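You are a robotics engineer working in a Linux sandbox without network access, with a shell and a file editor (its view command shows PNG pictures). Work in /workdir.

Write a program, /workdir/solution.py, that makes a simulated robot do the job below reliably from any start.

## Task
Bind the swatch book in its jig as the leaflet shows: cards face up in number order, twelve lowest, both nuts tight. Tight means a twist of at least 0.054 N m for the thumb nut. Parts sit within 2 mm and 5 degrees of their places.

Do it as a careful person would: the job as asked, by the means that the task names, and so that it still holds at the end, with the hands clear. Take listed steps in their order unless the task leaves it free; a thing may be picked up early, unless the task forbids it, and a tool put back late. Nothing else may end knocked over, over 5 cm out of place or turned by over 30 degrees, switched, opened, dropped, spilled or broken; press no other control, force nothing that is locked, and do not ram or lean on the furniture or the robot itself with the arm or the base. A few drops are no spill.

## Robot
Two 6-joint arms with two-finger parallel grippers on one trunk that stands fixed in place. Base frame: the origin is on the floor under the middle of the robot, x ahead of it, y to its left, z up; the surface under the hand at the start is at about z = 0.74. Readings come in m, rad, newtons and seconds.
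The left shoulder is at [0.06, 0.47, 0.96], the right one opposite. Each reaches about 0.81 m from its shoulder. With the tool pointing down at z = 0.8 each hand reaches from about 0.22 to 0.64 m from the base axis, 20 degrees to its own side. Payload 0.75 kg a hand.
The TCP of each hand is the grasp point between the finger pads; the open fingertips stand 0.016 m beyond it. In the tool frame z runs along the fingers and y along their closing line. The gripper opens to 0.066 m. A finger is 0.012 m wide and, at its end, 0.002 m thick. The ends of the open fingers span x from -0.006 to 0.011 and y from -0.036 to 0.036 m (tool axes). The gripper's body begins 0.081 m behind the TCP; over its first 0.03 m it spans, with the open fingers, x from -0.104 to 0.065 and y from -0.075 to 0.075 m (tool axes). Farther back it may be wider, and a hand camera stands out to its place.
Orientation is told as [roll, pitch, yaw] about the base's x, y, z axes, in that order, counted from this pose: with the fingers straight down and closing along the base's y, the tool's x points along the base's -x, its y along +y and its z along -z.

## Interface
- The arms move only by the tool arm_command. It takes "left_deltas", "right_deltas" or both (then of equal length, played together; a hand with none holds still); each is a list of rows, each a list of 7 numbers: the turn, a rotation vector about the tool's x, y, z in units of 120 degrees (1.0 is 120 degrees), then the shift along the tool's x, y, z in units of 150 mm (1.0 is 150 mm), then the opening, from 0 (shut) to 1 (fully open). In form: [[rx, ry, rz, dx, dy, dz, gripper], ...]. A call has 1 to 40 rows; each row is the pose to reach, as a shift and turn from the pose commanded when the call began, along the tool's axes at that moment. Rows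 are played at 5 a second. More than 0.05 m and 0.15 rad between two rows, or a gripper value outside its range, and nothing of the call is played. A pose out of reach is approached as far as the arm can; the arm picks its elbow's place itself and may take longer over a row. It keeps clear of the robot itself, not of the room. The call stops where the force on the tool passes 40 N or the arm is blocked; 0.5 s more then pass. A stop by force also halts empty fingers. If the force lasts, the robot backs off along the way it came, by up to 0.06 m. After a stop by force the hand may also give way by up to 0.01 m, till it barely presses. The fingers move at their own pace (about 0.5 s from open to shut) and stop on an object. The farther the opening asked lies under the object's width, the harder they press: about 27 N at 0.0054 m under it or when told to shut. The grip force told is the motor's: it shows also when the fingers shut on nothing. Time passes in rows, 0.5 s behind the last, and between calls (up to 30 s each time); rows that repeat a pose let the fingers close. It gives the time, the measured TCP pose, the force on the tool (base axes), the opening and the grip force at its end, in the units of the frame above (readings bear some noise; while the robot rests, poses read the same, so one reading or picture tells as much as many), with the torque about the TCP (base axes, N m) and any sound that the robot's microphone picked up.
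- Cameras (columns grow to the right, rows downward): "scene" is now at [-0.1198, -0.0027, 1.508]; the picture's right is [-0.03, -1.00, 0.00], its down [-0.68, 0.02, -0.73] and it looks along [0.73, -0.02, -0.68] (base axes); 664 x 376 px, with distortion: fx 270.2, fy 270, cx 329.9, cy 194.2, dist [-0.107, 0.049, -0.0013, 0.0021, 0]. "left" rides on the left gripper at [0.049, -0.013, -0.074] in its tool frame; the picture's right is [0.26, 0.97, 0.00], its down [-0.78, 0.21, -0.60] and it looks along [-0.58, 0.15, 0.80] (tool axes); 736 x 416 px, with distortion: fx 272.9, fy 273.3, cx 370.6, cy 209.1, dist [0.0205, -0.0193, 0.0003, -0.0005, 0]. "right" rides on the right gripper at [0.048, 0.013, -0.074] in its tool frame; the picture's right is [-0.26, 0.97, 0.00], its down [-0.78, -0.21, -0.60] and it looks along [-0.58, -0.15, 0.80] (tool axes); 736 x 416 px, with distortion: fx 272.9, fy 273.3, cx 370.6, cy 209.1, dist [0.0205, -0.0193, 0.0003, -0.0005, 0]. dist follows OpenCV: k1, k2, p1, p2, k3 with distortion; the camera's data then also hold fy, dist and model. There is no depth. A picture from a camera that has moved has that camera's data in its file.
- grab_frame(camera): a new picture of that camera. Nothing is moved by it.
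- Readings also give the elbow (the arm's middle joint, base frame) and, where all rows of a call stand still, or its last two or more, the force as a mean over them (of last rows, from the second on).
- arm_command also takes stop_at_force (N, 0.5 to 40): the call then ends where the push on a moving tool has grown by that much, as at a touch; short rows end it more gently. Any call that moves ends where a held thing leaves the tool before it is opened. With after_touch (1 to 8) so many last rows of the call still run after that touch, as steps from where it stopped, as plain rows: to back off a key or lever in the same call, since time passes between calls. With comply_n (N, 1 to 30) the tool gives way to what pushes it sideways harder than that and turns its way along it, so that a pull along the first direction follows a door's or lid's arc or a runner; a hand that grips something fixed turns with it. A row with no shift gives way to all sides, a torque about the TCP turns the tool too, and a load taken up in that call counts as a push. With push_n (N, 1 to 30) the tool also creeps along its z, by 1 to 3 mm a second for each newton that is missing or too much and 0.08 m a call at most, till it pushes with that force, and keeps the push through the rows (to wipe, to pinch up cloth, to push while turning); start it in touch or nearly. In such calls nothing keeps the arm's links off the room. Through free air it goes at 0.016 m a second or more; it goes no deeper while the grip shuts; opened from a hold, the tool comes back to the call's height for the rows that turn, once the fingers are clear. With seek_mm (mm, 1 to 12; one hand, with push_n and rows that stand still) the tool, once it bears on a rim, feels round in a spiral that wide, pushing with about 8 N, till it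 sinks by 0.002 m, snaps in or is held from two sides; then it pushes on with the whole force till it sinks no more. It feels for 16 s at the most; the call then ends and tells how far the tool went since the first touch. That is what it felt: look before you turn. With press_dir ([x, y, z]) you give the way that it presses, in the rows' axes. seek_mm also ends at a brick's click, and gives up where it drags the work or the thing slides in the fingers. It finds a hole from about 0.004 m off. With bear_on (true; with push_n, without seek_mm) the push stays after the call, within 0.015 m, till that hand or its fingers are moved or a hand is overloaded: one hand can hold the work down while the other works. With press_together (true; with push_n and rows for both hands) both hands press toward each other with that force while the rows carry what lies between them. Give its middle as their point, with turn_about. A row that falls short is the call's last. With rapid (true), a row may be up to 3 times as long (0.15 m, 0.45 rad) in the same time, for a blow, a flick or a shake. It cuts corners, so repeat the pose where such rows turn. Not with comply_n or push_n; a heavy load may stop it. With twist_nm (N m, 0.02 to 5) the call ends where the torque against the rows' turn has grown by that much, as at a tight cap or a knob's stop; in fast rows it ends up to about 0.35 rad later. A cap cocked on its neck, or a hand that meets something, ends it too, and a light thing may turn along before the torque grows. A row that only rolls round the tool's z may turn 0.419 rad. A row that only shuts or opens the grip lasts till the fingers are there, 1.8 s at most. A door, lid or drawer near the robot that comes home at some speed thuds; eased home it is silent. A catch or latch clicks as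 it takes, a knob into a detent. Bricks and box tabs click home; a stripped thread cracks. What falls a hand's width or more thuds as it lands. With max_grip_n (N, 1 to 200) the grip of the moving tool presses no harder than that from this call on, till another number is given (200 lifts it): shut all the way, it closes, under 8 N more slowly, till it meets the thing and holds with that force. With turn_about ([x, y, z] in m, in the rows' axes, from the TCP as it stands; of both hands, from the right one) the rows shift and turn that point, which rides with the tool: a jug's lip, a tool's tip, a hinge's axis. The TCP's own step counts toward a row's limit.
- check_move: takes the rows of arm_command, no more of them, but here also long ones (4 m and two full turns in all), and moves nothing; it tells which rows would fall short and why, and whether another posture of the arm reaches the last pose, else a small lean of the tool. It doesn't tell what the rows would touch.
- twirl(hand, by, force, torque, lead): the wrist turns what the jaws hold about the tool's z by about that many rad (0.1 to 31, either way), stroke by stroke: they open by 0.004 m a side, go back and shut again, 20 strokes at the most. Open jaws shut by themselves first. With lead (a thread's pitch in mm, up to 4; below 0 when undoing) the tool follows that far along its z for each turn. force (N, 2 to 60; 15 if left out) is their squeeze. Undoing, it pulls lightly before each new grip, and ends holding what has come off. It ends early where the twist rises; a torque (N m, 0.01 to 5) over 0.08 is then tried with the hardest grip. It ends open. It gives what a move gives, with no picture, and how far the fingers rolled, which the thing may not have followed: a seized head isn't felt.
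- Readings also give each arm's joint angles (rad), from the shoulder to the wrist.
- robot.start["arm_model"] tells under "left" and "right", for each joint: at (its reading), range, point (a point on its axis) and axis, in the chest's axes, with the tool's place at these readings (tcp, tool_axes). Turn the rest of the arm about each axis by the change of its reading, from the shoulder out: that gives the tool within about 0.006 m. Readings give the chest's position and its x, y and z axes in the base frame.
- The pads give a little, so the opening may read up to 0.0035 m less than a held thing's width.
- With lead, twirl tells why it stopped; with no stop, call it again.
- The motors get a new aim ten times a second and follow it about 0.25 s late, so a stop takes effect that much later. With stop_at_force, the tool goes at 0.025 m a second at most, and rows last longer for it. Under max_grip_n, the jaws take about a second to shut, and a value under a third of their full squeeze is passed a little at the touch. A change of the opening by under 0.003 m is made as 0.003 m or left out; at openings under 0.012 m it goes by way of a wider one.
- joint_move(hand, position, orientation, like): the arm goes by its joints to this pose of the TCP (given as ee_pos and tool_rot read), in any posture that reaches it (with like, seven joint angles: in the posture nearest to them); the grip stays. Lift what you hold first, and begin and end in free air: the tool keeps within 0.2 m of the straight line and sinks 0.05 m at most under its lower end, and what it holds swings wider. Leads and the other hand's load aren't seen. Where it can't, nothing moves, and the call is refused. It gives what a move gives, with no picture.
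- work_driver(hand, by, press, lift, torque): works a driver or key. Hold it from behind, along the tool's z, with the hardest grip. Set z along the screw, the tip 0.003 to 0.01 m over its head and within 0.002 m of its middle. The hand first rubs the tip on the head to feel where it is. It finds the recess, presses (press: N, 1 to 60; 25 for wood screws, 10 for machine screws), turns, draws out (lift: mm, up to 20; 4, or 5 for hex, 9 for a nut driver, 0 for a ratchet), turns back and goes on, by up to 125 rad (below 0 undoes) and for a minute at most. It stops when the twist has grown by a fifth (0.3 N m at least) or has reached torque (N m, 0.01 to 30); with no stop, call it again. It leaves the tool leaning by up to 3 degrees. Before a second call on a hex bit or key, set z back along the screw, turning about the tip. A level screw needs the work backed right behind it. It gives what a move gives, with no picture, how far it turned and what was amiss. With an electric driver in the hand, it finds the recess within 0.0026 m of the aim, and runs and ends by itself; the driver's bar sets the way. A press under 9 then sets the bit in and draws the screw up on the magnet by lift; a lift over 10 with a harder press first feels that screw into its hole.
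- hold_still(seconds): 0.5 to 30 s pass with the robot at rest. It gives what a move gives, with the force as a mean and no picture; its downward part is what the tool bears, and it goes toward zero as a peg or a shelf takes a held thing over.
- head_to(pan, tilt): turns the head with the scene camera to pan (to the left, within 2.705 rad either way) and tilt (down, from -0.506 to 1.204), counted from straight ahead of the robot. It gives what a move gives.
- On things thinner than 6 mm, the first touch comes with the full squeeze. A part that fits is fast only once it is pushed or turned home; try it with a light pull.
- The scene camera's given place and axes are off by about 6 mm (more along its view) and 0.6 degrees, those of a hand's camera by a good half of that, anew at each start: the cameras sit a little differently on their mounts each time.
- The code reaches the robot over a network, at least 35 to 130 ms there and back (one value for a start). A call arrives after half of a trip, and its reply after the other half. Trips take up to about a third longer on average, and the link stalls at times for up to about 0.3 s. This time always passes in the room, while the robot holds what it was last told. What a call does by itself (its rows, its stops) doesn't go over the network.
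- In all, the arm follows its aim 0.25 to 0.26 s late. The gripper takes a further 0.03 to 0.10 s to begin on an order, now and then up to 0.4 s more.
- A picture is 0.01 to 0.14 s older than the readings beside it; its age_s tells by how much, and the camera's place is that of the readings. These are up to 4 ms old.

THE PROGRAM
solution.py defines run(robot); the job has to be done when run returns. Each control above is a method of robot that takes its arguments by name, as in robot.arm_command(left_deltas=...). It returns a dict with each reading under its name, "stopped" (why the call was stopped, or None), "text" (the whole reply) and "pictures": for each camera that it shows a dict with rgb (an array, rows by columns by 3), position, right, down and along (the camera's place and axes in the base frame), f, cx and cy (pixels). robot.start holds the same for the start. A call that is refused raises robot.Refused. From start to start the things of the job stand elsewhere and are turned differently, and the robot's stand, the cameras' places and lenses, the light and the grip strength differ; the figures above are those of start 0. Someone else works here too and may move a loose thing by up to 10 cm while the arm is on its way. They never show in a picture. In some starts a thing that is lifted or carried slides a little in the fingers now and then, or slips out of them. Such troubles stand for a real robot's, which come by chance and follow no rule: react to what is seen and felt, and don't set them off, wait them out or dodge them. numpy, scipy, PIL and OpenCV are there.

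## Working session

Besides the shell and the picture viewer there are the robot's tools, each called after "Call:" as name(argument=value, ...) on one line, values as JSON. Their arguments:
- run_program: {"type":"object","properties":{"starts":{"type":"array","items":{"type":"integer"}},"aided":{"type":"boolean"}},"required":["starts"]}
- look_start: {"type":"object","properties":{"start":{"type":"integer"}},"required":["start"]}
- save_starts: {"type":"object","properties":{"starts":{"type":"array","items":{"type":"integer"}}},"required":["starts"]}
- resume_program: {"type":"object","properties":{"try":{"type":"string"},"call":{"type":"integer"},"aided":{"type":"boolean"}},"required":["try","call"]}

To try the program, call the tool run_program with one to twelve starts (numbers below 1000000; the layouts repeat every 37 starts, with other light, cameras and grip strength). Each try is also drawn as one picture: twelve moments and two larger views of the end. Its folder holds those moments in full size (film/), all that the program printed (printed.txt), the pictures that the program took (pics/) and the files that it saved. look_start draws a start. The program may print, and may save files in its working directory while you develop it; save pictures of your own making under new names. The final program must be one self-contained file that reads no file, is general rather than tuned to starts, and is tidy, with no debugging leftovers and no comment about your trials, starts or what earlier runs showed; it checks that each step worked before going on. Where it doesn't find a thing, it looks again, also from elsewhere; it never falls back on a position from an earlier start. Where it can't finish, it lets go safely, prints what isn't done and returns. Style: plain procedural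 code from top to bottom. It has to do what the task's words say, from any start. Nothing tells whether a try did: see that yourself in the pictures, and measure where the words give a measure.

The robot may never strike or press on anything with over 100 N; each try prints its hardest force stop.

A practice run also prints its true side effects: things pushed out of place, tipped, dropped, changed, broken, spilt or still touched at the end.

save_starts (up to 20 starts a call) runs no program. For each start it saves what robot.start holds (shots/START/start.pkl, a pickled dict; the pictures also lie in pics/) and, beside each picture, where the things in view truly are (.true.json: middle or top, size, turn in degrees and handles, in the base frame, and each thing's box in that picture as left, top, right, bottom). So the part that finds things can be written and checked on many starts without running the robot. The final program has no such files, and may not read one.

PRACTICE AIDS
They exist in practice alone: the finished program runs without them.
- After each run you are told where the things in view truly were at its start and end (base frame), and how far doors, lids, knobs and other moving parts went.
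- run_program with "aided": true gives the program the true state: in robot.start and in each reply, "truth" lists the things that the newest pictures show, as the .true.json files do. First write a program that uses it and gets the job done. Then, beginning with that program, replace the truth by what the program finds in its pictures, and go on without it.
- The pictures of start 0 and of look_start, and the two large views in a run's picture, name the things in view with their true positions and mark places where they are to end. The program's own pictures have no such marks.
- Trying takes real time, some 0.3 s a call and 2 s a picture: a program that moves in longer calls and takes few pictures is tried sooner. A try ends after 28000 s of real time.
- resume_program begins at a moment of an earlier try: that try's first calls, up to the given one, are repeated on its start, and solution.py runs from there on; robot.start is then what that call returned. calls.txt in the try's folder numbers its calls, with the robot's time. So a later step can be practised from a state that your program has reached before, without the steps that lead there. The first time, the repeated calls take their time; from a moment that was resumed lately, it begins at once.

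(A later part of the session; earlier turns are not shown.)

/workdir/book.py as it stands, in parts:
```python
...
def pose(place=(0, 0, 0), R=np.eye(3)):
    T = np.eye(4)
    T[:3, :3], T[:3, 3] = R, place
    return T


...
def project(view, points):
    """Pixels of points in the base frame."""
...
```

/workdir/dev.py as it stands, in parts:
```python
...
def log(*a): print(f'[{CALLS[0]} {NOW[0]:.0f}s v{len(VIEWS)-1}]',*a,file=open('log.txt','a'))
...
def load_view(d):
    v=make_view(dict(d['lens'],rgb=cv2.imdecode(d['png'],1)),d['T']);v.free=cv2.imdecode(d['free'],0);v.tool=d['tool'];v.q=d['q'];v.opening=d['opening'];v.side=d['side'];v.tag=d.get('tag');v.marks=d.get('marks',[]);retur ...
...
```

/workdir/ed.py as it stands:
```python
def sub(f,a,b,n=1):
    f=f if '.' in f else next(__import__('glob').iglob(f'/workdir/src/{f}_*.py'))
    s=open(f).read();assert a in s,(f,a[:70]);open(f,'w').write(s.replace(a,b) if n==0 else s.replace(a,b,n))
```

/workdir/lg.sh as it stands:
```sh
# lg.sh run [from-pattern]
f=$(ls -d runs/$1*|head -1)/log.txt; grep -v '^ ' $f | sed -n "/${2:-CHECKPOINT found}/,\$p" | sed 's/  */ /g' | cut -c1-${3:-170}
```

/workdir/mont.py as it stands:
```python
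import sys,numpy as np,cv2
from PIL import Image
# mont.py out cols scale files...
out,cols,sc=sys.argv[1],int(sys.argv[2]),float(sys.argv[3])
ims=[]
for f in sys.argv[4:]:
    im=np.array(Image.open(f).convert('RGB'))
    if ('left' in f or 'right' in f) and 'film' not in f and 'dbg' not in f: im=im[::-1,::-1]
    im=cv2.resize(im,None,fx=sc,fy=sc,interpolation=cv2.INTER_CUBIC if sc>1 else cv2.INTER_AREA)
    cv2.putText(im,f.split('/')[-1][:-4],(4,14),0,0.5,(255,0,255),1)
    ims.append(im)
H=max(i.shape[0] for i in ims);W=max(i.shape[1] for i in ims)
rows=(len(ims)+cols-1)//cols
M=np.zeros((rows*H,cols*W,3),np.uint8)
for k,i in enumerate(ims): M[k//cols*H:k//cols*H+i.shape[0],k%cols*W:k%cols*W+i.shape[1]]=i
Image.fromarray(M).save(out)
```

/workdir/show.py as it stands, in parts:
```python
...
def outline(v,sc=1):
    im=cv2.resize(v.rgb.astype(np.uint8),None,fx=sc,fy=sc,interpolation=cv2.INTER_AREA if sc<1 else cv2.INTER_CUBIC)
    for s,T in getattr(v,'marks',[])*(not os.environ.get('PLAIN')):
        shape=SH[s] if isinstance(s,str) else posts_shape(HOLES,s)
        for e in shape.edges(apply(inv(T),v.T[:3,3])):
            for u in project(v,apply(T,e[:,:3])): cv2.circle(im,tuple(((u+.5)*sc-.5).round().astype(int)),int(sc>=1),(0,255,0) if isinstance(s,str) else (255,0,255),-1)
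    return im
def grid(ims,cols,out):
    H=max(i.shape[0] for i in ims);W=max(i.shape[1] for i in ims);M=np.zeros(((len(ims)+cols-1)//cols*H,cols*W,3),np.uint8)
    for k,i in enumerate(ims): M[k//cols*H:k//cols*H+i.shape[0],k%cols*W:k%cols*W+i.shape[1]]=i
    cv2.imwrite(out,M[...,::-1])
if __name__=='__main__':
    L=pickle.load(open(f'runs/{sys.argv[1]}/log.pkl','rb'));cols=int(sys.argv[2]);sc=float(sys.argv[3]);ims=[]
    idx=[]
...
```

Call:
run_program(starts=[27,0,10,3,1], aided=true)

```text
start 27: the program ran to its end; ended at 1508 s after 945 calls; force stops 0; side effects: none; picture: runs/025_start27/film.png
truly, at the start (base frame, m): binding jig middle [0.435, 0.06, 0.757], turned -90.0 degrees; back cover middle [0.56, -0.378, 0.77], turned 173.0 degrees; lemon yellow swatch card middle [0.474, 0.285, 0.755], turned -87.0 degrees; ochre swatch card middle [0.395, -0.127, 0.755], turned -92.0 degrees; orange swatch card middle [0.302, 0.426, 0.755], turned -87.0 degrees; scarlet swatch card middle [0.556, 0.29, 0.755], turned -87.0 degrees; rose swatch card middle [0.47, -0.28, 0.755], turned -92.0 degrees; violet swatch card middle [0.384, 0.43, 0.755], turned -87.0 degrees; ultramarine swatch card middle [0.388, -0.276, 0.755], turned -92.0 degrees; turquoise swatch card middle [0.466, 0.435, 0.755], turned -87.0 degrees; sap green swatch card middle [0.311, 0.276, 0.755], turned -87.0 degrees; burnt sienna swatch card middle [0.477, -0.13, 0.755], turned -92.0 degrees; slate grey swatch card middle [0.548, 0.439, 0.755], turned -87.0 degrees; lamp black swatch card middle [0.393, 0.28, 0.755], turned -87.0 degrees; front cover middle [0.559, -0.134, 0.755], turned -92.0 degrees; spine bar middle [0.281, 0.1, 0.742], turned -161.0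 degrees
truly, at the end (base frame, m): binding jig middle [0.41, 0.055, 0.757], turned -90.0 degrees; back cover middle [0.41, 0.055, 0.795], turned -89.0 degrees; ochre swatch card middle [0.41, 0.055, 0.801], turned -90.0 degrees; rose swatch card middle [0.409, 0.055, 0.793], turned -90.0 degrees; violet swatch card middle [0.409, 0.055, 0.79], turned -90.0 degrees; ultramarine swatch card middle [0.408, 0.055, 0.787], turned -90.0 degrees; sap green swatch card middle [0.409, 0.055, 0.781], turned -90.0 degrees; burnt sienna swatch card middle [0.409, 0.055, 0.778], turned -90.0 degrees; slate grey swatch card middle [0.409, 0.055, 0.775], turned -90.0 degrees; lamp black swatch card middle [0.41, 0.055, 0.772], turned -89.0 degrees; front cover middle [0.409, 0.055, 0.807], turned -90.0 degrees; spine bar middle [0.409, 0.109, 0.811], turned -89.0 degrees; thumb nut middle [0.42, 0.062, 0.814], turned 65.0 degrees; thumb nut middle [0.281, -0.151, 0.751], turned -96.0 degrees; card rest middle [0.429, 0.358, 0.747], turned -87.0 degrees; cover rest middle [0.433, -0.203, 0.747], turned -92.0 degrees
stopped in row 4 (right hand): the held thing left the tool; trying again
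the card 2 does not lie in its place; trying again
the hand does not show the first nut as it should; trying again
there is no way to take the first nut; trying again
the first nut is not where it was; trying again
the hand does not show the first nut as it should; trying again
the first nut sits askew in the fingers; trying again
the hand does not show the first nut as it should; trying again
the first nut sits askew in the fingers; trying again
book.Trouble: the hand does not show the first nut as it should

start 0: the program ran to its end; ended at 469 s after 273 calls; force stops 0; side effects: none; picture: runs/025_start0/film.png
truly, at the start (base frame, m): binding jig middle [0.485, -0.09, 0.757], turned -90.0 degrees; back cover middle [0.675, -0.383, 0.77], turned 165.0 degrees; lemon yellow swatch card middle [0.523, 0.137, 0.755], turned -90.0 degrees; ochre swatch card middle [0.415, -0.293, 0.755], turned -91.0 degrees; orange swatch card middle [0.358, 0.286, 0.755], turned -90.0 degrees; scarlet swatch card middle [0.605, 0.138, 0.755], turned -90.0 degrees; rose swatch card middle [0.495, -0.444, 0.755], turned -91.0 degrees; violet swatch card middle [0.44, 0.287, 0.755], turned -90.0 degrees; ultramarine swatch card middle [0.413, -0.443, 0.755], turned -91.0 degrees; turquoise swatch card middle [0.522, 0.287, 0.755], turned -90.0 degrees; sap green swatch card middle [0.359, 0.136, 0.755], turned -90.0 degrees; burnt sienna swatch card middle [0.497, -0.294, 0.755], turned -91.0 degrees; slate grey swatch card middle [0.604, 0.288, 0.755], turned -90.0 degrees; lamp black swatch card middle [0.441, 0.137, 0.755], turned -90.0 degrees; front cover middle [0.579, -0.295, 0.755], turned -91.0 degrees; spine bar middle [0.326, 0.004, 0.742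], turned -99.0 degrees
truly, at the end (base frame, m): binding jig middle [0.406, -0.094, 0.757], turned -91.0 degrees; back cover middle [0.406, -0.093, 0.795], turned -91.0 degrees; lemon yellow swatch card middle [0.523, 0.137, 0.755], turned -90.0 degrees; ochre swatch card middle [0.415, -0.293, 0.755], turned -91.0 degrees; orange swatch card middle [0.358, 0.286, 0.755], turned -90.0 degrees; scarlet swatch card middle [0.605, 0.138, 0.755], turned -90.0 degrees; rose swatch card middle [0.495, -0.444, 0.755], turned -91.0 degrees; violet swatch card middle [0.44, 0.287, 0.755], turned -90.0 degrees; ultramarine swatch card middle [0.413, -0.443, 0.755], turned -91.0 degrees; turquoise swatch card middle [0.522, 0.287, 0.755], turned -90.0 degrees; sap green swatch card middle [0.359, 0.136, 0.755], turned -90.0 degrees; burnt sienna swatch card middle [0.497, -0.294, 0.755], turned -91.0 degrees; slate grey swatch card middle [0.406, -0.093, 0.775], turned -91.0 degrees; lamp black swatch card middle [0.407, -0.094, 0.772], turned -91.0 degrees; front cover middle [0.579, -0.295, 0.755], turned -91.0 degrees; spine bar middle [0.34, -0.233, 0.748], turned -89.0 degrees

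start 10: the program ran to its end; ended at 583 s after 332 calls; force stops 0; side effects: none; picture: runs/025_start10/film.png
truly, at the start (base frame, m): binding jig middle [0.535, 0.01, 0.757], turned -90.0 degrees; back cover middle [0.738, -0.319, 0.767], turned 70.0 degrees; lemon yellow swatch card middle [0.55, 0.203, 0.755], turned -88.0 degrees; ochre swatch card middle [0.488, -0.175, 0.755], turned -91.0 degrees; orange swatch card middle [0.382, 0.348, 0.755], turned -88.0 degrees; scarlet swatch card middle [0.632, 0.205, 0.755], turned -88.0 degrees; rose swatch card middle [0.568, -0.326, 0.755], turned -91.0 degrees; violet swatch card middle [0.463, 0.35, 0.755], turned -88.0 degrees; ultramarine swatch card middle [0.486, -0.325, 0.755], turned -91.0 degrees; turquoise swatch card middle [0.545, 0.353, 0.755], turned -88.0 degrees; sap green swatch card middle [0.386, 0.198, 0.755], turned -88.0 degrees; burnt sienna swatch card middle [0.57, -0.176, 0.755], turned -91.0 degrees; slate grey swatch card middle [0.627, 0.355, 0.755], turned -88.0 degrees; lamp black swatch card middle [0.468, 0.2, 0.755], turned -88.0 degrees; front cover middle [0.652, -0.177, 0.755], turned -91.0 degrees; spine bar middle [0.36, -0.247, 0.747], turned -39.0 degrees
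truly, at the end (base frame, m): binding jig middle [0.535, 0.01, 0.757], turned -90.0 degrees; back cover middle [0.738, -0.319, 0.767], turned 70.0 degrees; lemon yellow swatch card middle [0.55, 0.203, 0.755], turned -88.0 degrees; ochre swatch card middle [0.488, -0.175, 0.755], turned -91.0 degrees; orange swatch card middle [0.382, 0.348, 0.755], turned -88.0 degrees; scarlet swatch card middle [0.632, 0.205, 0.755], turned -88.0 degrees; rose swatch card middle [0.568, -0.326, 0.755], turned -91.0 degrees; violet swatch card middle [0.463, 0.35, 0.755], turned -88.0 degrees; ultramarine swatch card middle [0.486, -0.325, 0.755], turned -91.0 degrees; turquoise swatch card middle [0.545, 0.353, 0.755], turned -88.0 degrees; sap green swatch card middle [0.386, 0.198, 0.755], turned -88.0 degrees; burnt sienna swatch card middle [0.57, -0.176, 0.755], turned -91.0 degrees; slate grey swatch card middle [0.627, 0.355, 0.755], turned -88.0 degrees; lamp black swatch card middle [0.468, 0.2, 0.755], turned -88.0 degrees; front cover middle [0.652, -0.177, 0.755], turned -91.0 degrees; spine bar middle [0.36, -0.247, 0.747], turned -39.0 degrees
not found: back cover; trying again
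the jig is not where it was; trying again
the jig is not where it was; trying again
the jig is not where it was; trying again
book.Trouble: the jig is not where it was

start 3: the program ran to its end; ended at 657 s after 408 calls; force stops 0; side effects: none; picture: runs/025_start3/film.png
truly, at the start (base frame, m): binding jig middle [0.435, -0.04, 0.757], turned -90.0 degrees; back cover middle [0.33, -0.311, 0.777], turned 90.0 degrees; lemon yellow swatch card middle [0.476, 0.173, 0.755], turned -87.0 degrees; ochre swatch card middle [0.389, -0.227, 0.755], turned -91.0 degrees; orange swatch card middle [0.305, 0.315, 0.755], turned -87.0 degrees; scarlet swatch card middle [0.558, 0.177, 0.755], turned -87.0 degrees; rose swatch card middle [0.468, -0.379, 0.755], turned -91.0 degrees; violet swatch card middle [0.387, 0.319, 0.755], turned -87.0 degrees; ultramarine swatch card middle [0.387, -0.377, 0.755], turned -91.0 degrees; turquoise swatch card middle [0.468, 0.323, 0.755], turned -87.0 degrees; sap green swatch card middle [0.312, 0.165, 0.755], turned -87.0 degrees; burnt sienna swatch card middle [0.471, -0.229, 0.755], turned -91.0 degrees; slate grey swatch card middle [0.55, 0.327, 0.755], turned -87.0 degrees; lamp black swatch card middle [0.394, 0.169, 0.755], turned -87.0 degrees; front cover middle [0.553, -0.23, 0.755], turned -91.0 degrees; spine bar middle [0.292, -0.077, 0.742], turned 89.0 degrees
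truly, at the end (base frame, m): binding jig middle [0.376, -0.037, 0.757], turned -91.0 degrees; back cover middle [0.376, -0.037, 0.795], turned -91.0 degrees; lemon yellow swatch card middle [0.476, 0.173, 0.755], turned -87.0 degrees; ochre swatch card middle [0.316, -0.156, 0.766], turned -91.0 degrees; orange swatch card middle [0.305, 0.315, 0.755], turned -87.0 degrees; scarlet swatch card middle [0.558, 0.177, 0.755], turned -87.0 degrees; rose swatch card middle [0.468, -0.379, 0.755], turned -91.0 degrees; violet swatch card middle [0.387, 0.319, 0.755], turned -87.0 degrees; ultramarine swatch card middle [0.387, -0.377, 0.755], turned -91.0 degrees; turquoise swatch card middle [0.376, -0.038, 0.784], turned -91.0 degrees; sap green swatch card middle [0.374, -0.038, 0.781], turned -92.0 degrees; burnt sienna swatch card middle [0.375, -0.037, 0.778], turned -91.0 degrees; slate grey swatch card middle [0.376, -0.037, 0.775], turned -92.0 degrees; lamp black swatch card middle [0.376, -0.038, 0.772], turned -91.0 degrees; front cover middle [0.553, -0.23, 0.755], turned -91.0 degrees; spine bar middle [0.386, -0.252, 0.748], turned 88.0 degrees
there is no way to take the spine bar; trying again
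the spine bar does not lie where it was put; trying again

start 1: the program ran to its end; ended at 419 s after 269 calls; force stops 0; side effects: none; picture: runs/025_start1/film.png
truly, at the start (base frame, m): binding jig middle [0.485, 0.06, 0.757], turned -90.0 degrees; back cover middle [0.642, -0.308, 0.776], turned -175.0 degrees; lemon yellow swatch card middle [0.532, 0.253, 0.755], turned -90.0 degrees; ochre swatch card middle [0.429, -0.14, 0.755], turned -90.0 degrees; orange swatch card middle [0.368, 0.403, 0.755], turned -90.0 degrees; scarlet swatch card middle [0.614, 0.253, 0.755], turned -90.0 degrees; rose swatch card middle [0.511, -0.29, 0.755], turned -90.0 degrees; violet swatch card middle [0.45, 0.403, 0.755], turned -90.0 degrees; ultramarine swatch card middle [0.429, -0.29, 0.755], turned -90.0 degrees; turquoise swatch card middle [0.532, 0.403, 0.755], turned -90.0 degrees; sap green swatch card middle [0.368, 0.253, 0.755], turned -90.0 degrees; burnt sienna swatch card middle [0.511, -0.14, 0.755], turned -90.0 degrees; slate grey swatch card middle [0.614, 0.403, 0.755], turned -90.0 degrees; lamp black swatch card middle [0.45, 0.253, 0.755], turned -90.0 degrees; front cover middle [0.593, -0.14, 0.755], turned -90.0 degrees; spine bar middle [0.477, -0.138, 0.759], turned -31.0 degrees
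truly, at the end (base frame, m): binding jig middle [0.402, 0.063, 0.757], turned -89.0 degrees; back cover middle [0.402, 0.062, 0.795], turned -89.0 degrees; lemon yellow swatch card middle [0.532, 0.253, 0.755], turned -90.0 degrees; ochre swatch card middle [0.429, -0.14, 0.755], turned -90.0 degrees; orange swatch card middle [0.368, 0.403, 0.755], turned -90.0 degrees; scarlet swatch card middle [0.614, 0.253, 0.755], turned -90.0 degrees; rose swatch card middle [0.511, -0.29, 0.755], turned -90.0 degrees; violet swatch card middle [0.45, 0.403, 0.755], turned -90.0 degrees; ultramarine swatch card middle [0.429, -0.29, 0.755], turned -90.0 degrees; turquoise swatch card middle [0.532, 0.403, 0.755], turned -90.0 degrees; sap green swatch card middle [0.368, 0.253, 0.755], turned -90.0 degrees; burnt sienna swatch card middle [0.511, -0.14, 0.755], turned -90.0 degrees; slate grey swatch card middle [0.403, 0.063, 0.775], turned -87.0 degrees; lamp black swatch card middle [0.402, 0.062, 0.772], turned -89.0 degrees; front cover middle [0.593, -0.14, 0.755], turned -90.0 degrees; spine bar middle [0.477, -0.138, 0.759], turned -31.0 degrees
```

```bash
cd /workdir; for s in 0 1 3; do echo == $s; tail -n 12 runs/025_start$s/log.txt | cut -c1-160; done 2>&1 | grep -v '\^\^' | head -60
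```

```text
== 0
  File "/workdir/book.py", line 918, in view_of
    mask_out(view, apply(job.back.T, [hole + (x * 4 * MM, y * 4 * MM, z) for x in (1, -1) for y in (1, -1)
                                      for z in (stack_height(job), POST_HEIGHT)]), 2)
  File "/workdir/book.py", line 423, in mask_out
    cv2.fillConvexPoly(view.free, hull, 0)
cv2.error: OpenCV(4.12.0) /io/opencv/modules/imgproc/src/drawing.cpp:2404: error: (-215:Assertion failed) points.checkVector(2, CV_32S) >= 0 in function 'fillCo


== 1
  File "/workdir/book.py", line 918, in view_of
    mask_out(view, apply(job.back.T, [hole + (x * 4 * MM, y * 4 * MM, z) for x in (1, -1) for y in (1, -1)
                                      for z in (stack_height(job), POST_HEIGHT)]), 2)
  File "/workdir/book.py", line 423, in mask_out
    cv2.fillConvexPoly(view.free, hull, 0)
cv2.error: OpenCV(4.12.0) /io/opencv/modules/imgproc/src/drawing.cpp:2404: error: (-215:Assertion failed) points.checkVector(2, CV_32S) >= 0 in function 'fillCo


== 3
  File "/workdir/book.py", line 918, in view_of
    mask_out(view, apply(job.back.T, [hole + (x * 4 * MM, y * 4 * MM, z) for x in (1, -1) for y in (1, -1)
                                      for z in (stack_height(job), POST_HEIGHT)]), 2)
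  File "/workdir/book.py", line 423, in mask_out
    cv2.fillConvexPoly(view.free, hull, 0)
cv2.error: OpenCV(4.12.0) /io/opencv/modules/imgproc/src/drawing.cpp:2404: error: (-215:Assertion failed) points.checkVector(2, CV_32S) >= 0 in function 'fillCo
```

```bash
cd /workdir && python - <<'EOF'
from ed import sub
sub('c','''    hull = cv2.convexHull(project(view, points).round().astype(np.int32))
    cv2.fillConvexPoly(view.free, hull, 0)
    cv2.polylines(view.free, [hull], True, 0, 2 * margin)
''','''    if len(points):
        hull = cv2.convexHull(project(view, points).round().astype(np.int32))
        cv2.fillConvexPoly(view.free, hull, 0)
        cv2.polylines(view.free, [hull], True, 0, 2 * margin)
''')
EOF
sh lg.sh 025_start27 "CHECKPOINT spine bar" 150 | sed 's/ true .*//' | head -70; grep -c ADRIFT runs/025*/log.txt; grep CHECKPOINT runs/025_start27/log.txt | awk '{printf "%s ",$0}' | sed 's/CHECKPOINT//g;s/real//g' | cut -c1-900
```

```text
[743 1085s v164] CHECKPOINT spine bar real 1571s
[743 1085s v164] TAKE first nut right cost1.5 lean25 at [ 0. 0. -5.51] w14 o28
[746 1092s v165] sight first nut True s0.84/0.84/1.00 [ 453.93 -383.49 10.08] y0.3 t0.0 d [ 0.04 -0.13 -0.89] 
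[749 1097s v165] settle 2 calls [ 0.08 -0.06 -0.4 ]
[751 1100s v165] lower 2 [1.62 0.52 0.16]
[754 1103s v166] inhand s1.00/1.00/0.52 d [-3.14 -0.93 4.98] [-1.71 -0.92 0.8 ] open 14.2 F13.8
[756 1108s v167] inhand s1.00/1.00/0.52 d [-0.03 -0.07 0.07] [-0.03 0.03 0.01] open 14.2 F14.3
[759 1112s v167] lower 1 [-0.19 -0.37 -0.1 ]
[762 1115s v168] sight first nut True s0.85/0.85/1.00 [419.48 57.87 77.41] y90.8 t0.0 d [-2.75 -2.57 0. ] 
[762 1115s v168] TAKE first nut left cost0.0 lean0 at [ 2.68 2.25 -7.5 ] w14 o28
[765 1123s v169] sight first nut True s0.91/0.91/0.96 [419.88 54.83 77.47] y90.8 t0.0 d [ 0.4 -3.03 0.05] 
[768 1128s v169] settle 2 calls [-0.46 0.72 -0.24]
[770 1130s v169] lower 2 [-0.04 -0.04 0.75]
[773 1133s v170] inhand s0.72/0.72/0.31 d [-2.31 0.22 1.17] [-2.07 12.17 -0.07] open 14.2 F15.2
[775 1140s v171] inhand s0.51/0.51/0.37 d [0. 0. 0.] [0. 0. 0.] open 14.2 F14.1
[775 1140s v171] TROUBLE the hand does not show the first nut as it should; trying again
[775 1140s v171] CHECKPOINT upset real 1698s
[779 1153s v171] lower 1 [ 0.13 0.31 -0.38]
[785 1163s v173] close front cover 0.8863185723727693 s0.89/0.91/0.59 [409.11 55.1 69.63] y90.6 t4.5
[789 1172s v175] close first nut 0.8714285714285714 s0.87/0.87/1.00 [421.58 61.14 79.28] y-0.6 t13.8 
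[789 1172s v175] TAKE first nut left cost0.0 lean0 at [-1.75 3.03 -7.5 ] w14 o28
[791 1176s v176] sight first nut True s0.72/0.72/0.92 [431.68 54.54 60.96] y1.8 t29.4 d [ 10.09 -6.6 -18.32] 
[791 1176s v176] TROUBLE there is no way to take the first nut; trying again
[791 1176s v176] CHECKPOINT upset real 2135s
[795 1213s v178] close front cover 0.0 s0.37/0.43/0.63 (array([0.41, 0.06, 0.81]), 0.04)
[799 1222s v180] close front cover 0.8403720731316155 s0.84/0.93/0.64 [408.86 54.98 68.13] y90.5 t2.4
[803 1231s v182] close first nut 0.875 s0.91/0.91/1.00 [421.51 61.66 79.64] y0.3 t15.5 
[803 1231s v182] TAKE first nut left cost0.0 lean0 at [-2.68 2.25 -7.5 ] w14 o28
[805 1234s v183] sight first nut False s0.69/0.69/1.00 [421.51 61.66 79.64] y0.3 t15.5 d [0. 0. 0.] 
[805 1234s v183] TROUBLE the first nut is not where it was; trying again
[805 1234s v183] CHECKPOINT upset real 2171s
[809 1242s v185] close front cover 0.8509910664433278 s0.85/0.93/0.63 [408.65 55.59 70.14] y90.6 t3.5
[813 1251s v187] close first nut 0.8428571428571429 s0.89/0.89/1.00 [421.55 61.28 79.76] y0.7 t13.6 
[813 1251s v187] TAKE first nut left cost0.0 lean0 at [-2.68 2.25 -7.5 ] w14 o28
[815 1255s v188] sight first nut True s0.72/0.72/1.00 [422.22 60.6 77.53] y0.0 t0.0 d [ 0.67 -0.68 -2.23] 
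[822 1263s v188] settle 6 calls [-1.12 1.56 -1.51]
[823 1265s v188] lower 1 [ 0.05 -0.25 0.36]
[826 1268s v189] inhand s0.84/0.84/0.41 d [-0.38 0.74 0.02] [ 0. -0.27 0. ] open 14.2 F14.1
[828 1274s v190] inhand s0.55/0.55/0.41 d [0. 0. 0.] [0. 0. 0.] open 14.2 F13.7
[828 1274s v190] TROUBLE the hand does not show the first nut as it should; trying again
[828 1274s v190] CHECKPOINT upset real 2235s
[832 1286s v190] lower 1 [ 0.7 -1. -0.34]
[838 1296s v192] close front cover 0.0 s0.41/0.46/0.66 (array([0.41, 0.06, 0.81]), 0.04)
[842 1305s v194] close front cover 0.8355822088955521 s0.84/0.96/0.62 [408.56 54.91 68.51] y90.2 t2.7
[846 1314s v196] close first nut 0.8787878787878788 s0.88/0.88/1.00 [420.84 63.6 79.4 ] y1.8 t18.0 
[846 1314s v196] TAKE first nut left cost0.0 lean0 at [-2.68 2.25 -7.5 ] w14 o28
[848 1317s v197] sight first nut True s0.73/0.73/1.00 [420.15 63.98 79.71] y1.4 t17.6 d [-0.68 0.38 0.31] 
[850 1321s v197] settle 1 calls [-0.04 -0.55 0.13]
[852 1324s v197] lower 2 [ 0.54 -0.19 0.95]
[855 1326s v198] inhand s0.89/0.89/0.40 d [-3.68 1.77 6.22] [ 2.77 19.57 -0.39] open 14.2 F14.7
[857 1333s v199] inhand s0.89/0.89/0.40 d [-0.01 0.08 0.01] [ 0.07 -0.13 -0.07] open 14.2 F14.7
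[857 1333s v199] posts True d [ 0.12 -2.14 0.14] y91.2 z29.6 0.88/1.0 0.50/1.0 0.30/1.0 0.69/1.0 0.88/1.0
[857 1333s v199] TROUBLE the first nut sits askew in the fingers; trying again
[857 1333s v199] CHECKPOINT upset real 2368s
[862 1347s v199] lower 2 [-0.23 0.05 2.1 ]
[868 1356s v201] close front cover 0.9060846560846559 s0.91/0.95/0.57 [408.96 55.16 69.67] y90.5 t4.4
[872 1365s v203] close first nut 0.8783783783783784 s0.88/0.88/1.00 [418.81 62.2 78.72] y0.1 t1.5 
[872 1365s v203] TAKE first nut left cost0.0 lean0 at [-2.68 2.25 -7.5 ] w14 o28
[874 1369s v204] sight first nut True s0.83/0.83/1.00 [419.52 62.03 77.57] y-0.0 t0.0 d [ 0.71 -0.17 -1.15] 
[880 1376s v204] settle 5 calls [ 0.43 -0.75 -0.57]
[881 1377s v204] lower 1 [ 0.83 -1.01 0.61]
[884 1380s v205] inhand s0.94/0.94/0.35 d [-0.69 0.82 0.01] [-0.31 -0.16 -0. ] open 14.0 F13.3
[886 1387s v206] inhand s0.50/0.50/0.39 d [0. 0. 0.] [0. 0. 0.] open 14.0 F14.0
[886 1387s v206] TROUBLE the hand does not show the first nut as it should; trying again
[886 1387s v206] CHECKPOINT upset real 2484s
[890 1399s v206] lower 1 [ 0.31 -0.16 -0.31]
[896 1409s v208] close front cover 0.8856839872746552 s0.89/0.95/0.61 [408.96 55.03 68.91] y90.6 t3.2
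[900 1418s v210] close first nut 0.8428571428571429 s0.84/0.84/1.00 [420.29 64.35 78.72] y0.0 t9.9 
[900 1418s v210] TAKE first nut left cost0.0 lean0 at [-2.68 2.25 -7.5 ] w14 o28
[902 1422s v211] sight first nut True s0.87/0.87/1.00 [420.73 64.07 79.03] y-0.1 t9.6 d [ 0.44 -0.27 0.3 ] 
runs/025_start0/log.txt:0
runs/025_start1/log.txt:0
runs/025_start10/log.txt:0
runs/025_start27/log.txt:1
runs/025_start3/log.txt:0
[87 164s v40]  found  142s [105 194s v44]  drawn  165s [150 267s v53]  back cover  233s [185 314s v59]  card 12  286s [220 359s v65]  card 11  340s [247 400s v70]  card 10  390s [278 442s v75]  card 9  445s [323 500s v84]  card 8  529s [364 557s v91]  card 7  619s [406 617s v98]  card 6  725s [430 655s v102]  upset  773s [484 736s v115]  card 5  908s [509 769s v120]  card 4  966s [566 840s v131]  card 3  1092s [612 898s v138]  upset  1187s [627 932s v144]  card 2  1212s [655 967s v150]  card 1  1288s [716 1051s v159]  front cover  1492s [743 1085s v164]  spine bar  1571s [775 1140s v171]  upset  1698s [791 1176s v176]  upset  2135s [805 1234s v183]  upset  2171s [828 1274s v190]  upset  2235s [857 1333s v199]  upset  2368s [886 1387s v206]  upset  2484s [912 1438s v213]  upset  2625s 
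```

```bash
cd /workdir && CROP=280,110,500,330 python show.py 025_start27 5 1.6 165:172 175 176 189 190 198 199 205 206
```

```text
(no output)
```

View /workdir/pics/m.png

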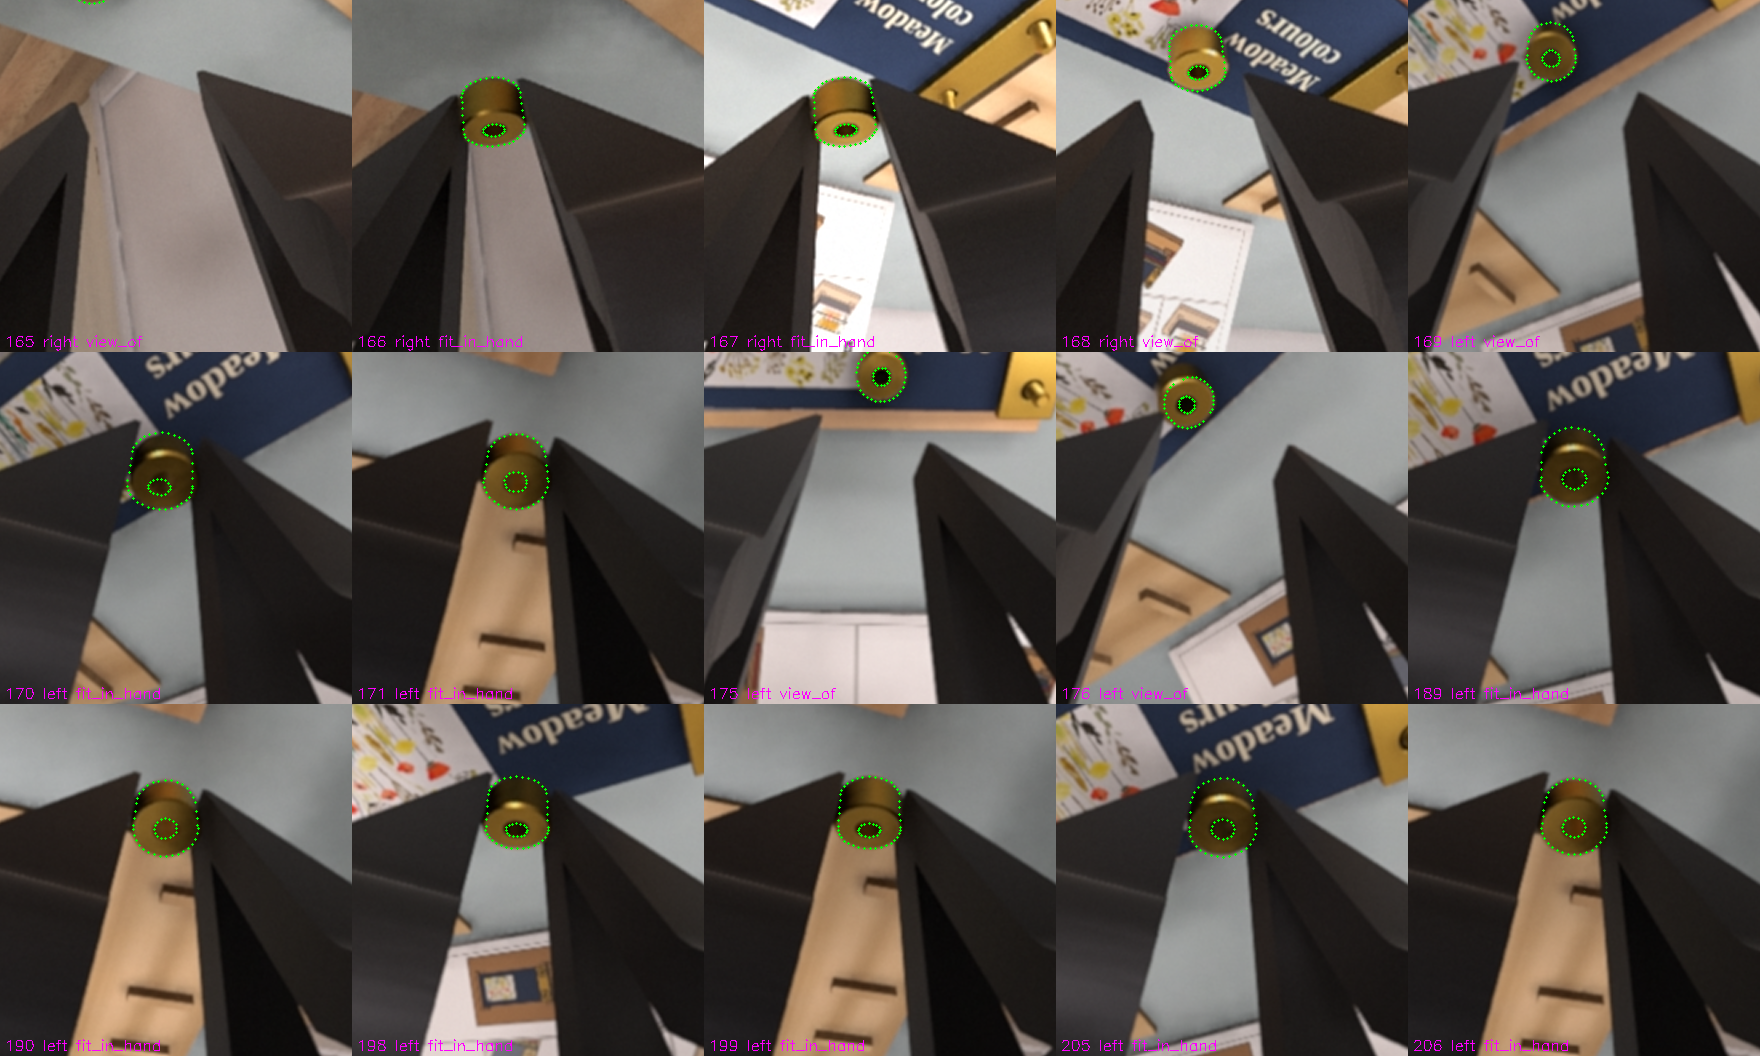

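```bash
cd /workdir && cat > nz.py <<'EOF'
# nz.py run r scale idx... : zoom on the last mark of each view (top row plain, below with marks)
from show import *
L=pickle.load(open(f'runs/{sys.argv[1]}/log.pkl','rb'));r=int(sys.argv[2]);sc=float(sys.argv[3]);A=[];B=[]
for k in map(int,sys.argv[4:]):
    v=load_view(L['views'][k]);T=v.marks[-1][1] if v.marks else L['views'][k+1]['marks'][-1][1]
    if v.marks and not isinstance(v.marks[-1][0],str): T=T@pose((.054,0,.047))
    u=project(v,T[:3,3]).round().astype(int);u=np.clip(u,r,(736-r,416-r));a,b=((u-r)*sc).astype(int);n=int(2*r*sc)
    A.append(cv2.resize(v.rgb.astype(np.uint8),None,fx=sc,fy=sc,interpolation=cv2.INTER_CUBIC)[b:b+n,a:a+n].copy());B.append(outline(v,sc)[b:b+n,a:a+n].copy());cv2.putText(A[-1],str(k),(2,14),0,.5,(255,0,255),1)
grid(A+B*(not os.environ.get('PLAIN')),int(os.environ.get('COLS',len(A))),'pics/m.png')
EOF
PLAIN=1 COLS=6 python nz.py 025_start27 36 3.5 165 168 169 171 174 175 181 182 183 188 194 205
```

```text
(no output)
```

View /workdir/pics/m.png

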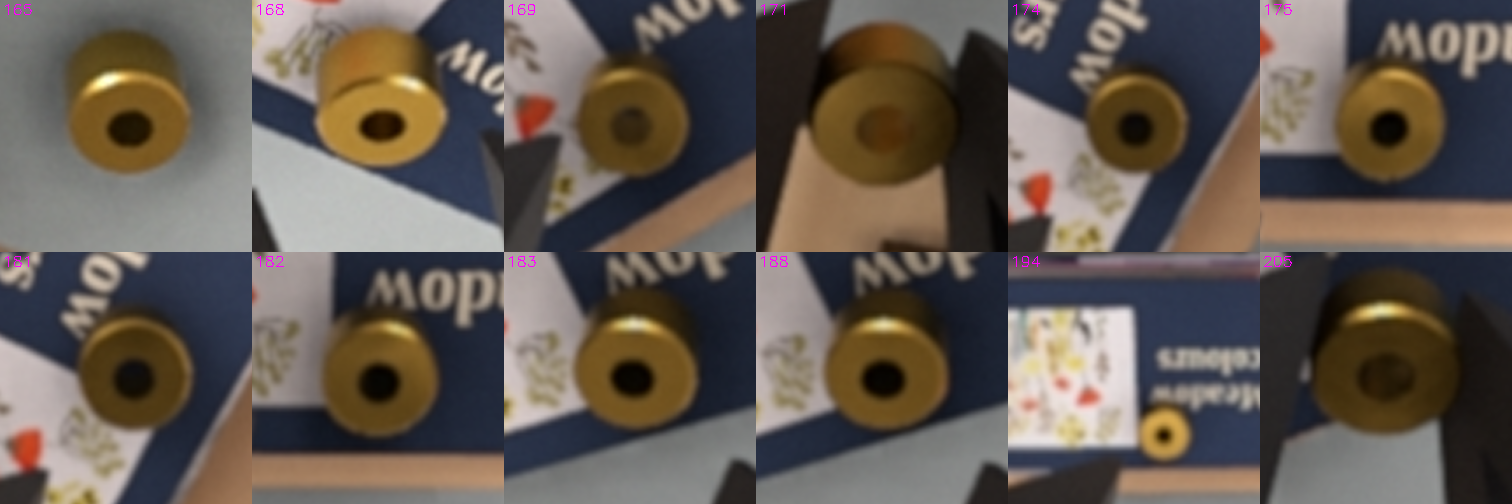

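```bash
cd /workdir && sh lg.sh 025_start10 "^" 175 | sed 's/(array(\(.*\)), 0.03.*)/\1/' | head -50; echo; sh lg.sh 025_start3 "CHECKPOINT found" 175 | head -32
```

```text
[52 89s v24] close jig 0.9771986970684039 s0.98/0.98/0.80 [530.59 15.56 17.68] y90.3 t0.4 true [535. 10. 17.] y90.0 t0
[59 103s v27] close spine bar 0.7355499438832773 s0.74/0.74/1.00 [ 659. -199.24 19.92] y0.3 t15.2 true [ 360. -247. 7.] y141.0 t12
[65 114s v30] close spine bar 0.9848484848484849 s0.98/0.98/1.00 [ 356.21 -242.64 9.7 ] y141.8 t7.2 true [ 360. -247. 7.] y141.0 t12
[69 123s v32] close first nut 0.9594594594594594 s0.96/0.96/1.00 [ 429.45 -440.97 9.87] y-0.3 t1.2 
[73 131s v34] close second nut 0.8857142857142857 s0.93/0.94/1.00 [ 352.98 -334.74 13.29] y-2.1 t17.0 
[79 142s v37] close front cover 0.9841269841269841 s0.98/0.98/0.99 [ 647.96 -170.88 16.08] y89.6 t1.5 true [ 652. -177. 15.] y89.0 t0
[139 244s v65] close back cover 0.0 s0.46/0.46/0.99 [ 0.74, -0.31, 0.74] true [ 738. -319. 27.] y-110.0 t0
[180 317s v84] TROUBLE not found: back cover; trying again
[180 317s v84] CHECKPOINT upset real 279s
[231 404s v109] close jig 0.9891304347826086 s0.99/0.99/0.80 [529.94 15.24 18.38] y90.3 t0.3 true [535. 10. 17.] y90.0 t0
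[248 432s v117] close back cover 0.0 s0.23/0.23/0.98 [ 0.72, -0.3 , 0.76] true [ 738. -319. 27.] y-110.0 t0
[302 526s v142] close back cover 0.9385245901639344 s0.94/0.94/1.00 [ 734.75 -312.4 2.55] y-109.4 t0.4 true [ 738. -319. 27.] y-110.0 t0
[302 526s v142] CHECKPOINT found real 460s
[302 526s v142] TAKE jig left cost3.2 lean30 at [35. 0. 3.85] w48 o66
[305 535s v143] sight jig False s0.68/0.68/0.50 [529.94 15.24 18.38] y90.3 t0.3 d [0. 0. 0.] true [535. 10. 17.] y90.0 t0 
[305 535s v143] TROUBLE the jig is not where it was; trying again
[305 535s v143] CHECKPOINT upset real 466s
[311 543s v145] close jig 0.9770491803278688 s0.99/0.99/0.81 [530.09 15.23 19.1 ] y90.4 t0.3 true [535. 10. 17.] y90.0 t0
[311 543s v145] TAKE jig left cost3.2 lean30 at [35. 0. 3.85] w48 o66
[313 548s v146] sight jig False s0.53/0.53/0.48 [530.09 15.23 18.38] y90.4 t0.3 d [0. 0. 0.] true [535. 10. 17.] y90.0 t0 
[313 548s v146] TROUBLE the jig is not where it was; trying again
[313 548s v146] CHECKPOINT upset real 476s
[319 557s v148] close jig 0.9900990099009901 s0.99/0.99/0.81 [530.22 15.34 18.88] y90.4 t0.2 true [535. 10. 17.] y90.0 t0
[319 557s v148] TAKE jig left cost3.2 lean30 at [35. 0. 3.85] w48 o66
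[321 562s v149] sight jig False s0.51/0.51/0.48 [530.22 15.34 18.38] y90.4 t0.3 d [0. 0. 0.] true [535. 10. 17.] y90.0 t0 
[321 562s v149] TROUBLE the jig is not where it was; trying again
[321 562s v149] CHECKPOINT upset real 485s
[327 570s v151] close jig 0.9907407407407407 s0.99/0.99/0.83 [530.33 15.41 18.41] y90.3 t0.1 true [535. 10. 17.] y90.0 t0
[327 570s v151] TAKE jig left cost3.2 lean30 at [35. 0. 3.85] w48 o66
[329 576s v152] sight jig False s0.62/0.62/0.47 [530.33 15.41 18.38] y90.3 t0.3 d [0. 0. 0.] true [535. 10. 17.] y90.0 t0 
[329 576s v152] Traceback (most recent call last):
book.Trouble: the jig is not where it was


[100 184s v48] CHECKPOINT found real 160s
[100 184s v48] TAKE spine bar right cost0.8 lean0 at [ 0. 0. -4.] w18 o32
[102 192s v49] sight spine bar True s0.88/0.88/1.00 [293.66 -78.49 4.46] y89.4 t0.0 d [ 0.09 -0.24 0.02] true [292. -77. 2.] y-91.0 t0 
[108 200s v49] lower 2 [0.14 0.57 1.17]
[111 202s v50] inhand s0.94/0.94/0.65 d [-1.74 -0.68 3.63] [ 2.13 -2.42 -0.43] open 17.2 F19.7
[113 205s v51] inhand s0.96/0.96/0.66 d [ 0.77 0.15 -0.88] [-0.32 0.13 0.44] open 17.2 F19.5
[116 209s v51] lower 1 [ 0.01 -0.02 0.57]
[119 212s v52] sight spine bar True s0.85/0.85/1.00 [ 387.61 -253.14 19.05] y90.2 t10.8 d [ 0.04 0.11 -2.74] true [ 385. -252. 19.] y-90.0 t1 
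[119 212s v52] TAKE jig right cost0.2 lean5 at [0. 0. 1.91] w48 o66
[121 218s v53] sight jig True s0.84/0.84/0.52 [436.2 -35.05 17.68] y89.9 t0.2 d [-0.13 5.1 -0.36] true [435. -40. 17.] y90.0 t0 
[125 224s v53] lower 1 [-0.37 0.12 0.2 ]
[129 231s v53] shove [-55. 0.] [-58.89 2.3 ]
[135 241s v55] close jig 0.0 s0.67/0.67/0.75 (array([ 0.38, -0.03, 0.76]), 0.04) true [376. -37. 17.] y89.0 t0
[139 249s v57] close jig 0.8571428571428571 s0.92/0.92/0.81 [377.31 -37.65 18.01] y88.7 t0.4 true [376. -37. 17.] y89.0 t0
[139 249s v57] CHECKPOINT drawn real 219s
[139 249s v57] TROUBLE there is no way to take the spine bar; trying again
[139 249s v57] CHECKPOINT upset real 238s
[143 274s v59] close jig 0.8888888888888888 s0.94/0.94/0.80 [377. -37.96 18.24] y88.7 t0.5 true [376. -37. 17.] y89.0 t0
[147 283s v61] close spine bar 0.9466666666666667 s0.95/0.95/1.00 [ 387.1 -252.71 21.17] y90.3 t2.5 true [ 385. -252. 19.] y-90.0 t1
[147 283s v61] TAKE spine bar right cost1.3 lean0 at [ 0. 0. -4.] w56 o66
[149 288s v62] sight spine bar True s0.97/0.97/1.00 [ 387.02 -252.65 21.93] y90.4 t0.0 d [-0.09 0.06 0.75] true [ 385. -252. 19.] y-90.0 t1 
[153 294s v62] lower 2 [ 0.76 0.37 -0.01]
[156 297s v63] inhand s0.92/0.92/0.82 d [-0.34 -0.08 1.23] [-0.05 0.76 -0.07] open 55.8 F19.6
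[158 299s v64] inhand s0.96/0.96/0.83 d [-0.33 -0.31 0.73] [-0.1 0.77 0.03] open 55.8 F19.2
[163 307s v64] lower 1 [1.22 2.01 0.28]
[166 310s v65] sight spine bar False s0.47/0.47/1.00 [ 317.15 -178.79 10. ] y88.6 t0.0 d [0. 0. 0.] true [ 315. -181. 24.] y-91.0 t11 
[166 310s v65] TROUBLE the spine bar does not lie where it was put; trying again
[166 310s v65] CHECKPOINT upset real 309s
[172 321s v67] close jig 0.0 s0.67/0.67/0.83 (array([ 0.38, -0.04, 0.76]), 0.04) true [376. -37. 17.] y89.0 t0
[176 329s v69] close jig 0.8867924528301887 s0.89/0.89/0.92 [377.26 -37.72 18.66] y88.7 t0.5 true [376. -37. 17.] y89.0 t0
[180 338s v71] close spine bar 0.88 s0.92/0.92/1.00 [ 316.42 -182.65 27.86] y88.7 t4.8 true [ 315. -181. 24.] y-91.0 t11
[180 338s v71] TAKE spine bar right cost0.1 lean0 at [ 0. 0. -5.] w18 o32
```

```bash
cd /workdir && python show.py 025_start10 3 0.8 27 64 65 117 143 146 && cp pics/m.png pics/a.png && python show.py 025_start3 3 0.8 52 55 56 65 71 73 && python mont.py pics/m.png 1 1 pics/a.png pics/m.png; sh lg.sh 025_start3 "CHECKPOINT found" 175 | sed -n 33,48p
```

```text
[182 344s v72] sight spine bar True s0.92/0.92/1.00 [ 316.41 -182.59 27.34] y88.4 t5.1 d [-0.01 0.06 -0.52] true [ 315. -181. 24.] y-91.0 t11 
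[189 353s v72] lower 2 [0.37 1.68 4.45]
[192 356s v73] inhand s0.84/0.84/0.65 d [-0.87 -0.03 0.21] [-0.46 -0.74 0.99] open 17.2 F18.9
[194 358s v74] inhand s0.89/0.89/0.68 d [-1.28 -1.02 4.04] [-0.06 -6.25 -1.69] open 17.2 F18.7
[197 362s v74] lower 1 [-1.04 -0.34 -0.94]
[200 366s v75] sight spine bar True s0.87/0.87/0.86 [ 387.01 -252.59 13.57] y89.7 t14.9 d [ 0.51 0.98 -8.26] true [ 384. -252. 14.] y-92.0 t12 
[200 366s v75] TAKE back cover right cost1.0 lean10 at [56.08 0. 17. ] w41 o63
[202 371s v76] sight back cover True s0.93/0.93/1.00 [ 331.2 -309.42 13.3 ] y-90.0 t3.7 d [-0.76 0.52 -0.11] true [ 329. -311. 37.] y-90.0 t4 
[205 376s v76] lower 1 [-0.48 0.57 -0.44]
[208 379s v77] inhand s0.93/0.93/0.51 d [0.48 0.27 0.38] [ 0.09 -0.21 -0.48] open 39.8 F17.6
[210 388s v78] inhand s0.87/0.87/0.51 d [-0.21 -0.1 0.22] [0.17 0.09 0.11] open 39.8 F17.8
[210 388s v78] sight jig True s1.00/1.00/0.37 [376.64 -38.08 18.2 ] y88.7 t0.2 d [-0.61 -0.36 0.2 ] true [376. -37. 17.] y89.0 t0 
[214 393s v78] settle 1 calls [-0.01 -0.38 -1.39]
[216 396s v78] lower 2 [0.65 0.34 0.35]
[217 396s v79] inhand s0.87/0.87/0.51 d [ 0.31 0.23 -0.49] [-0.26 -0.13 -0.18] open 39.8 F17.3
[219 398s v79] lower 2 [0.76 0.24 1.55]
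```

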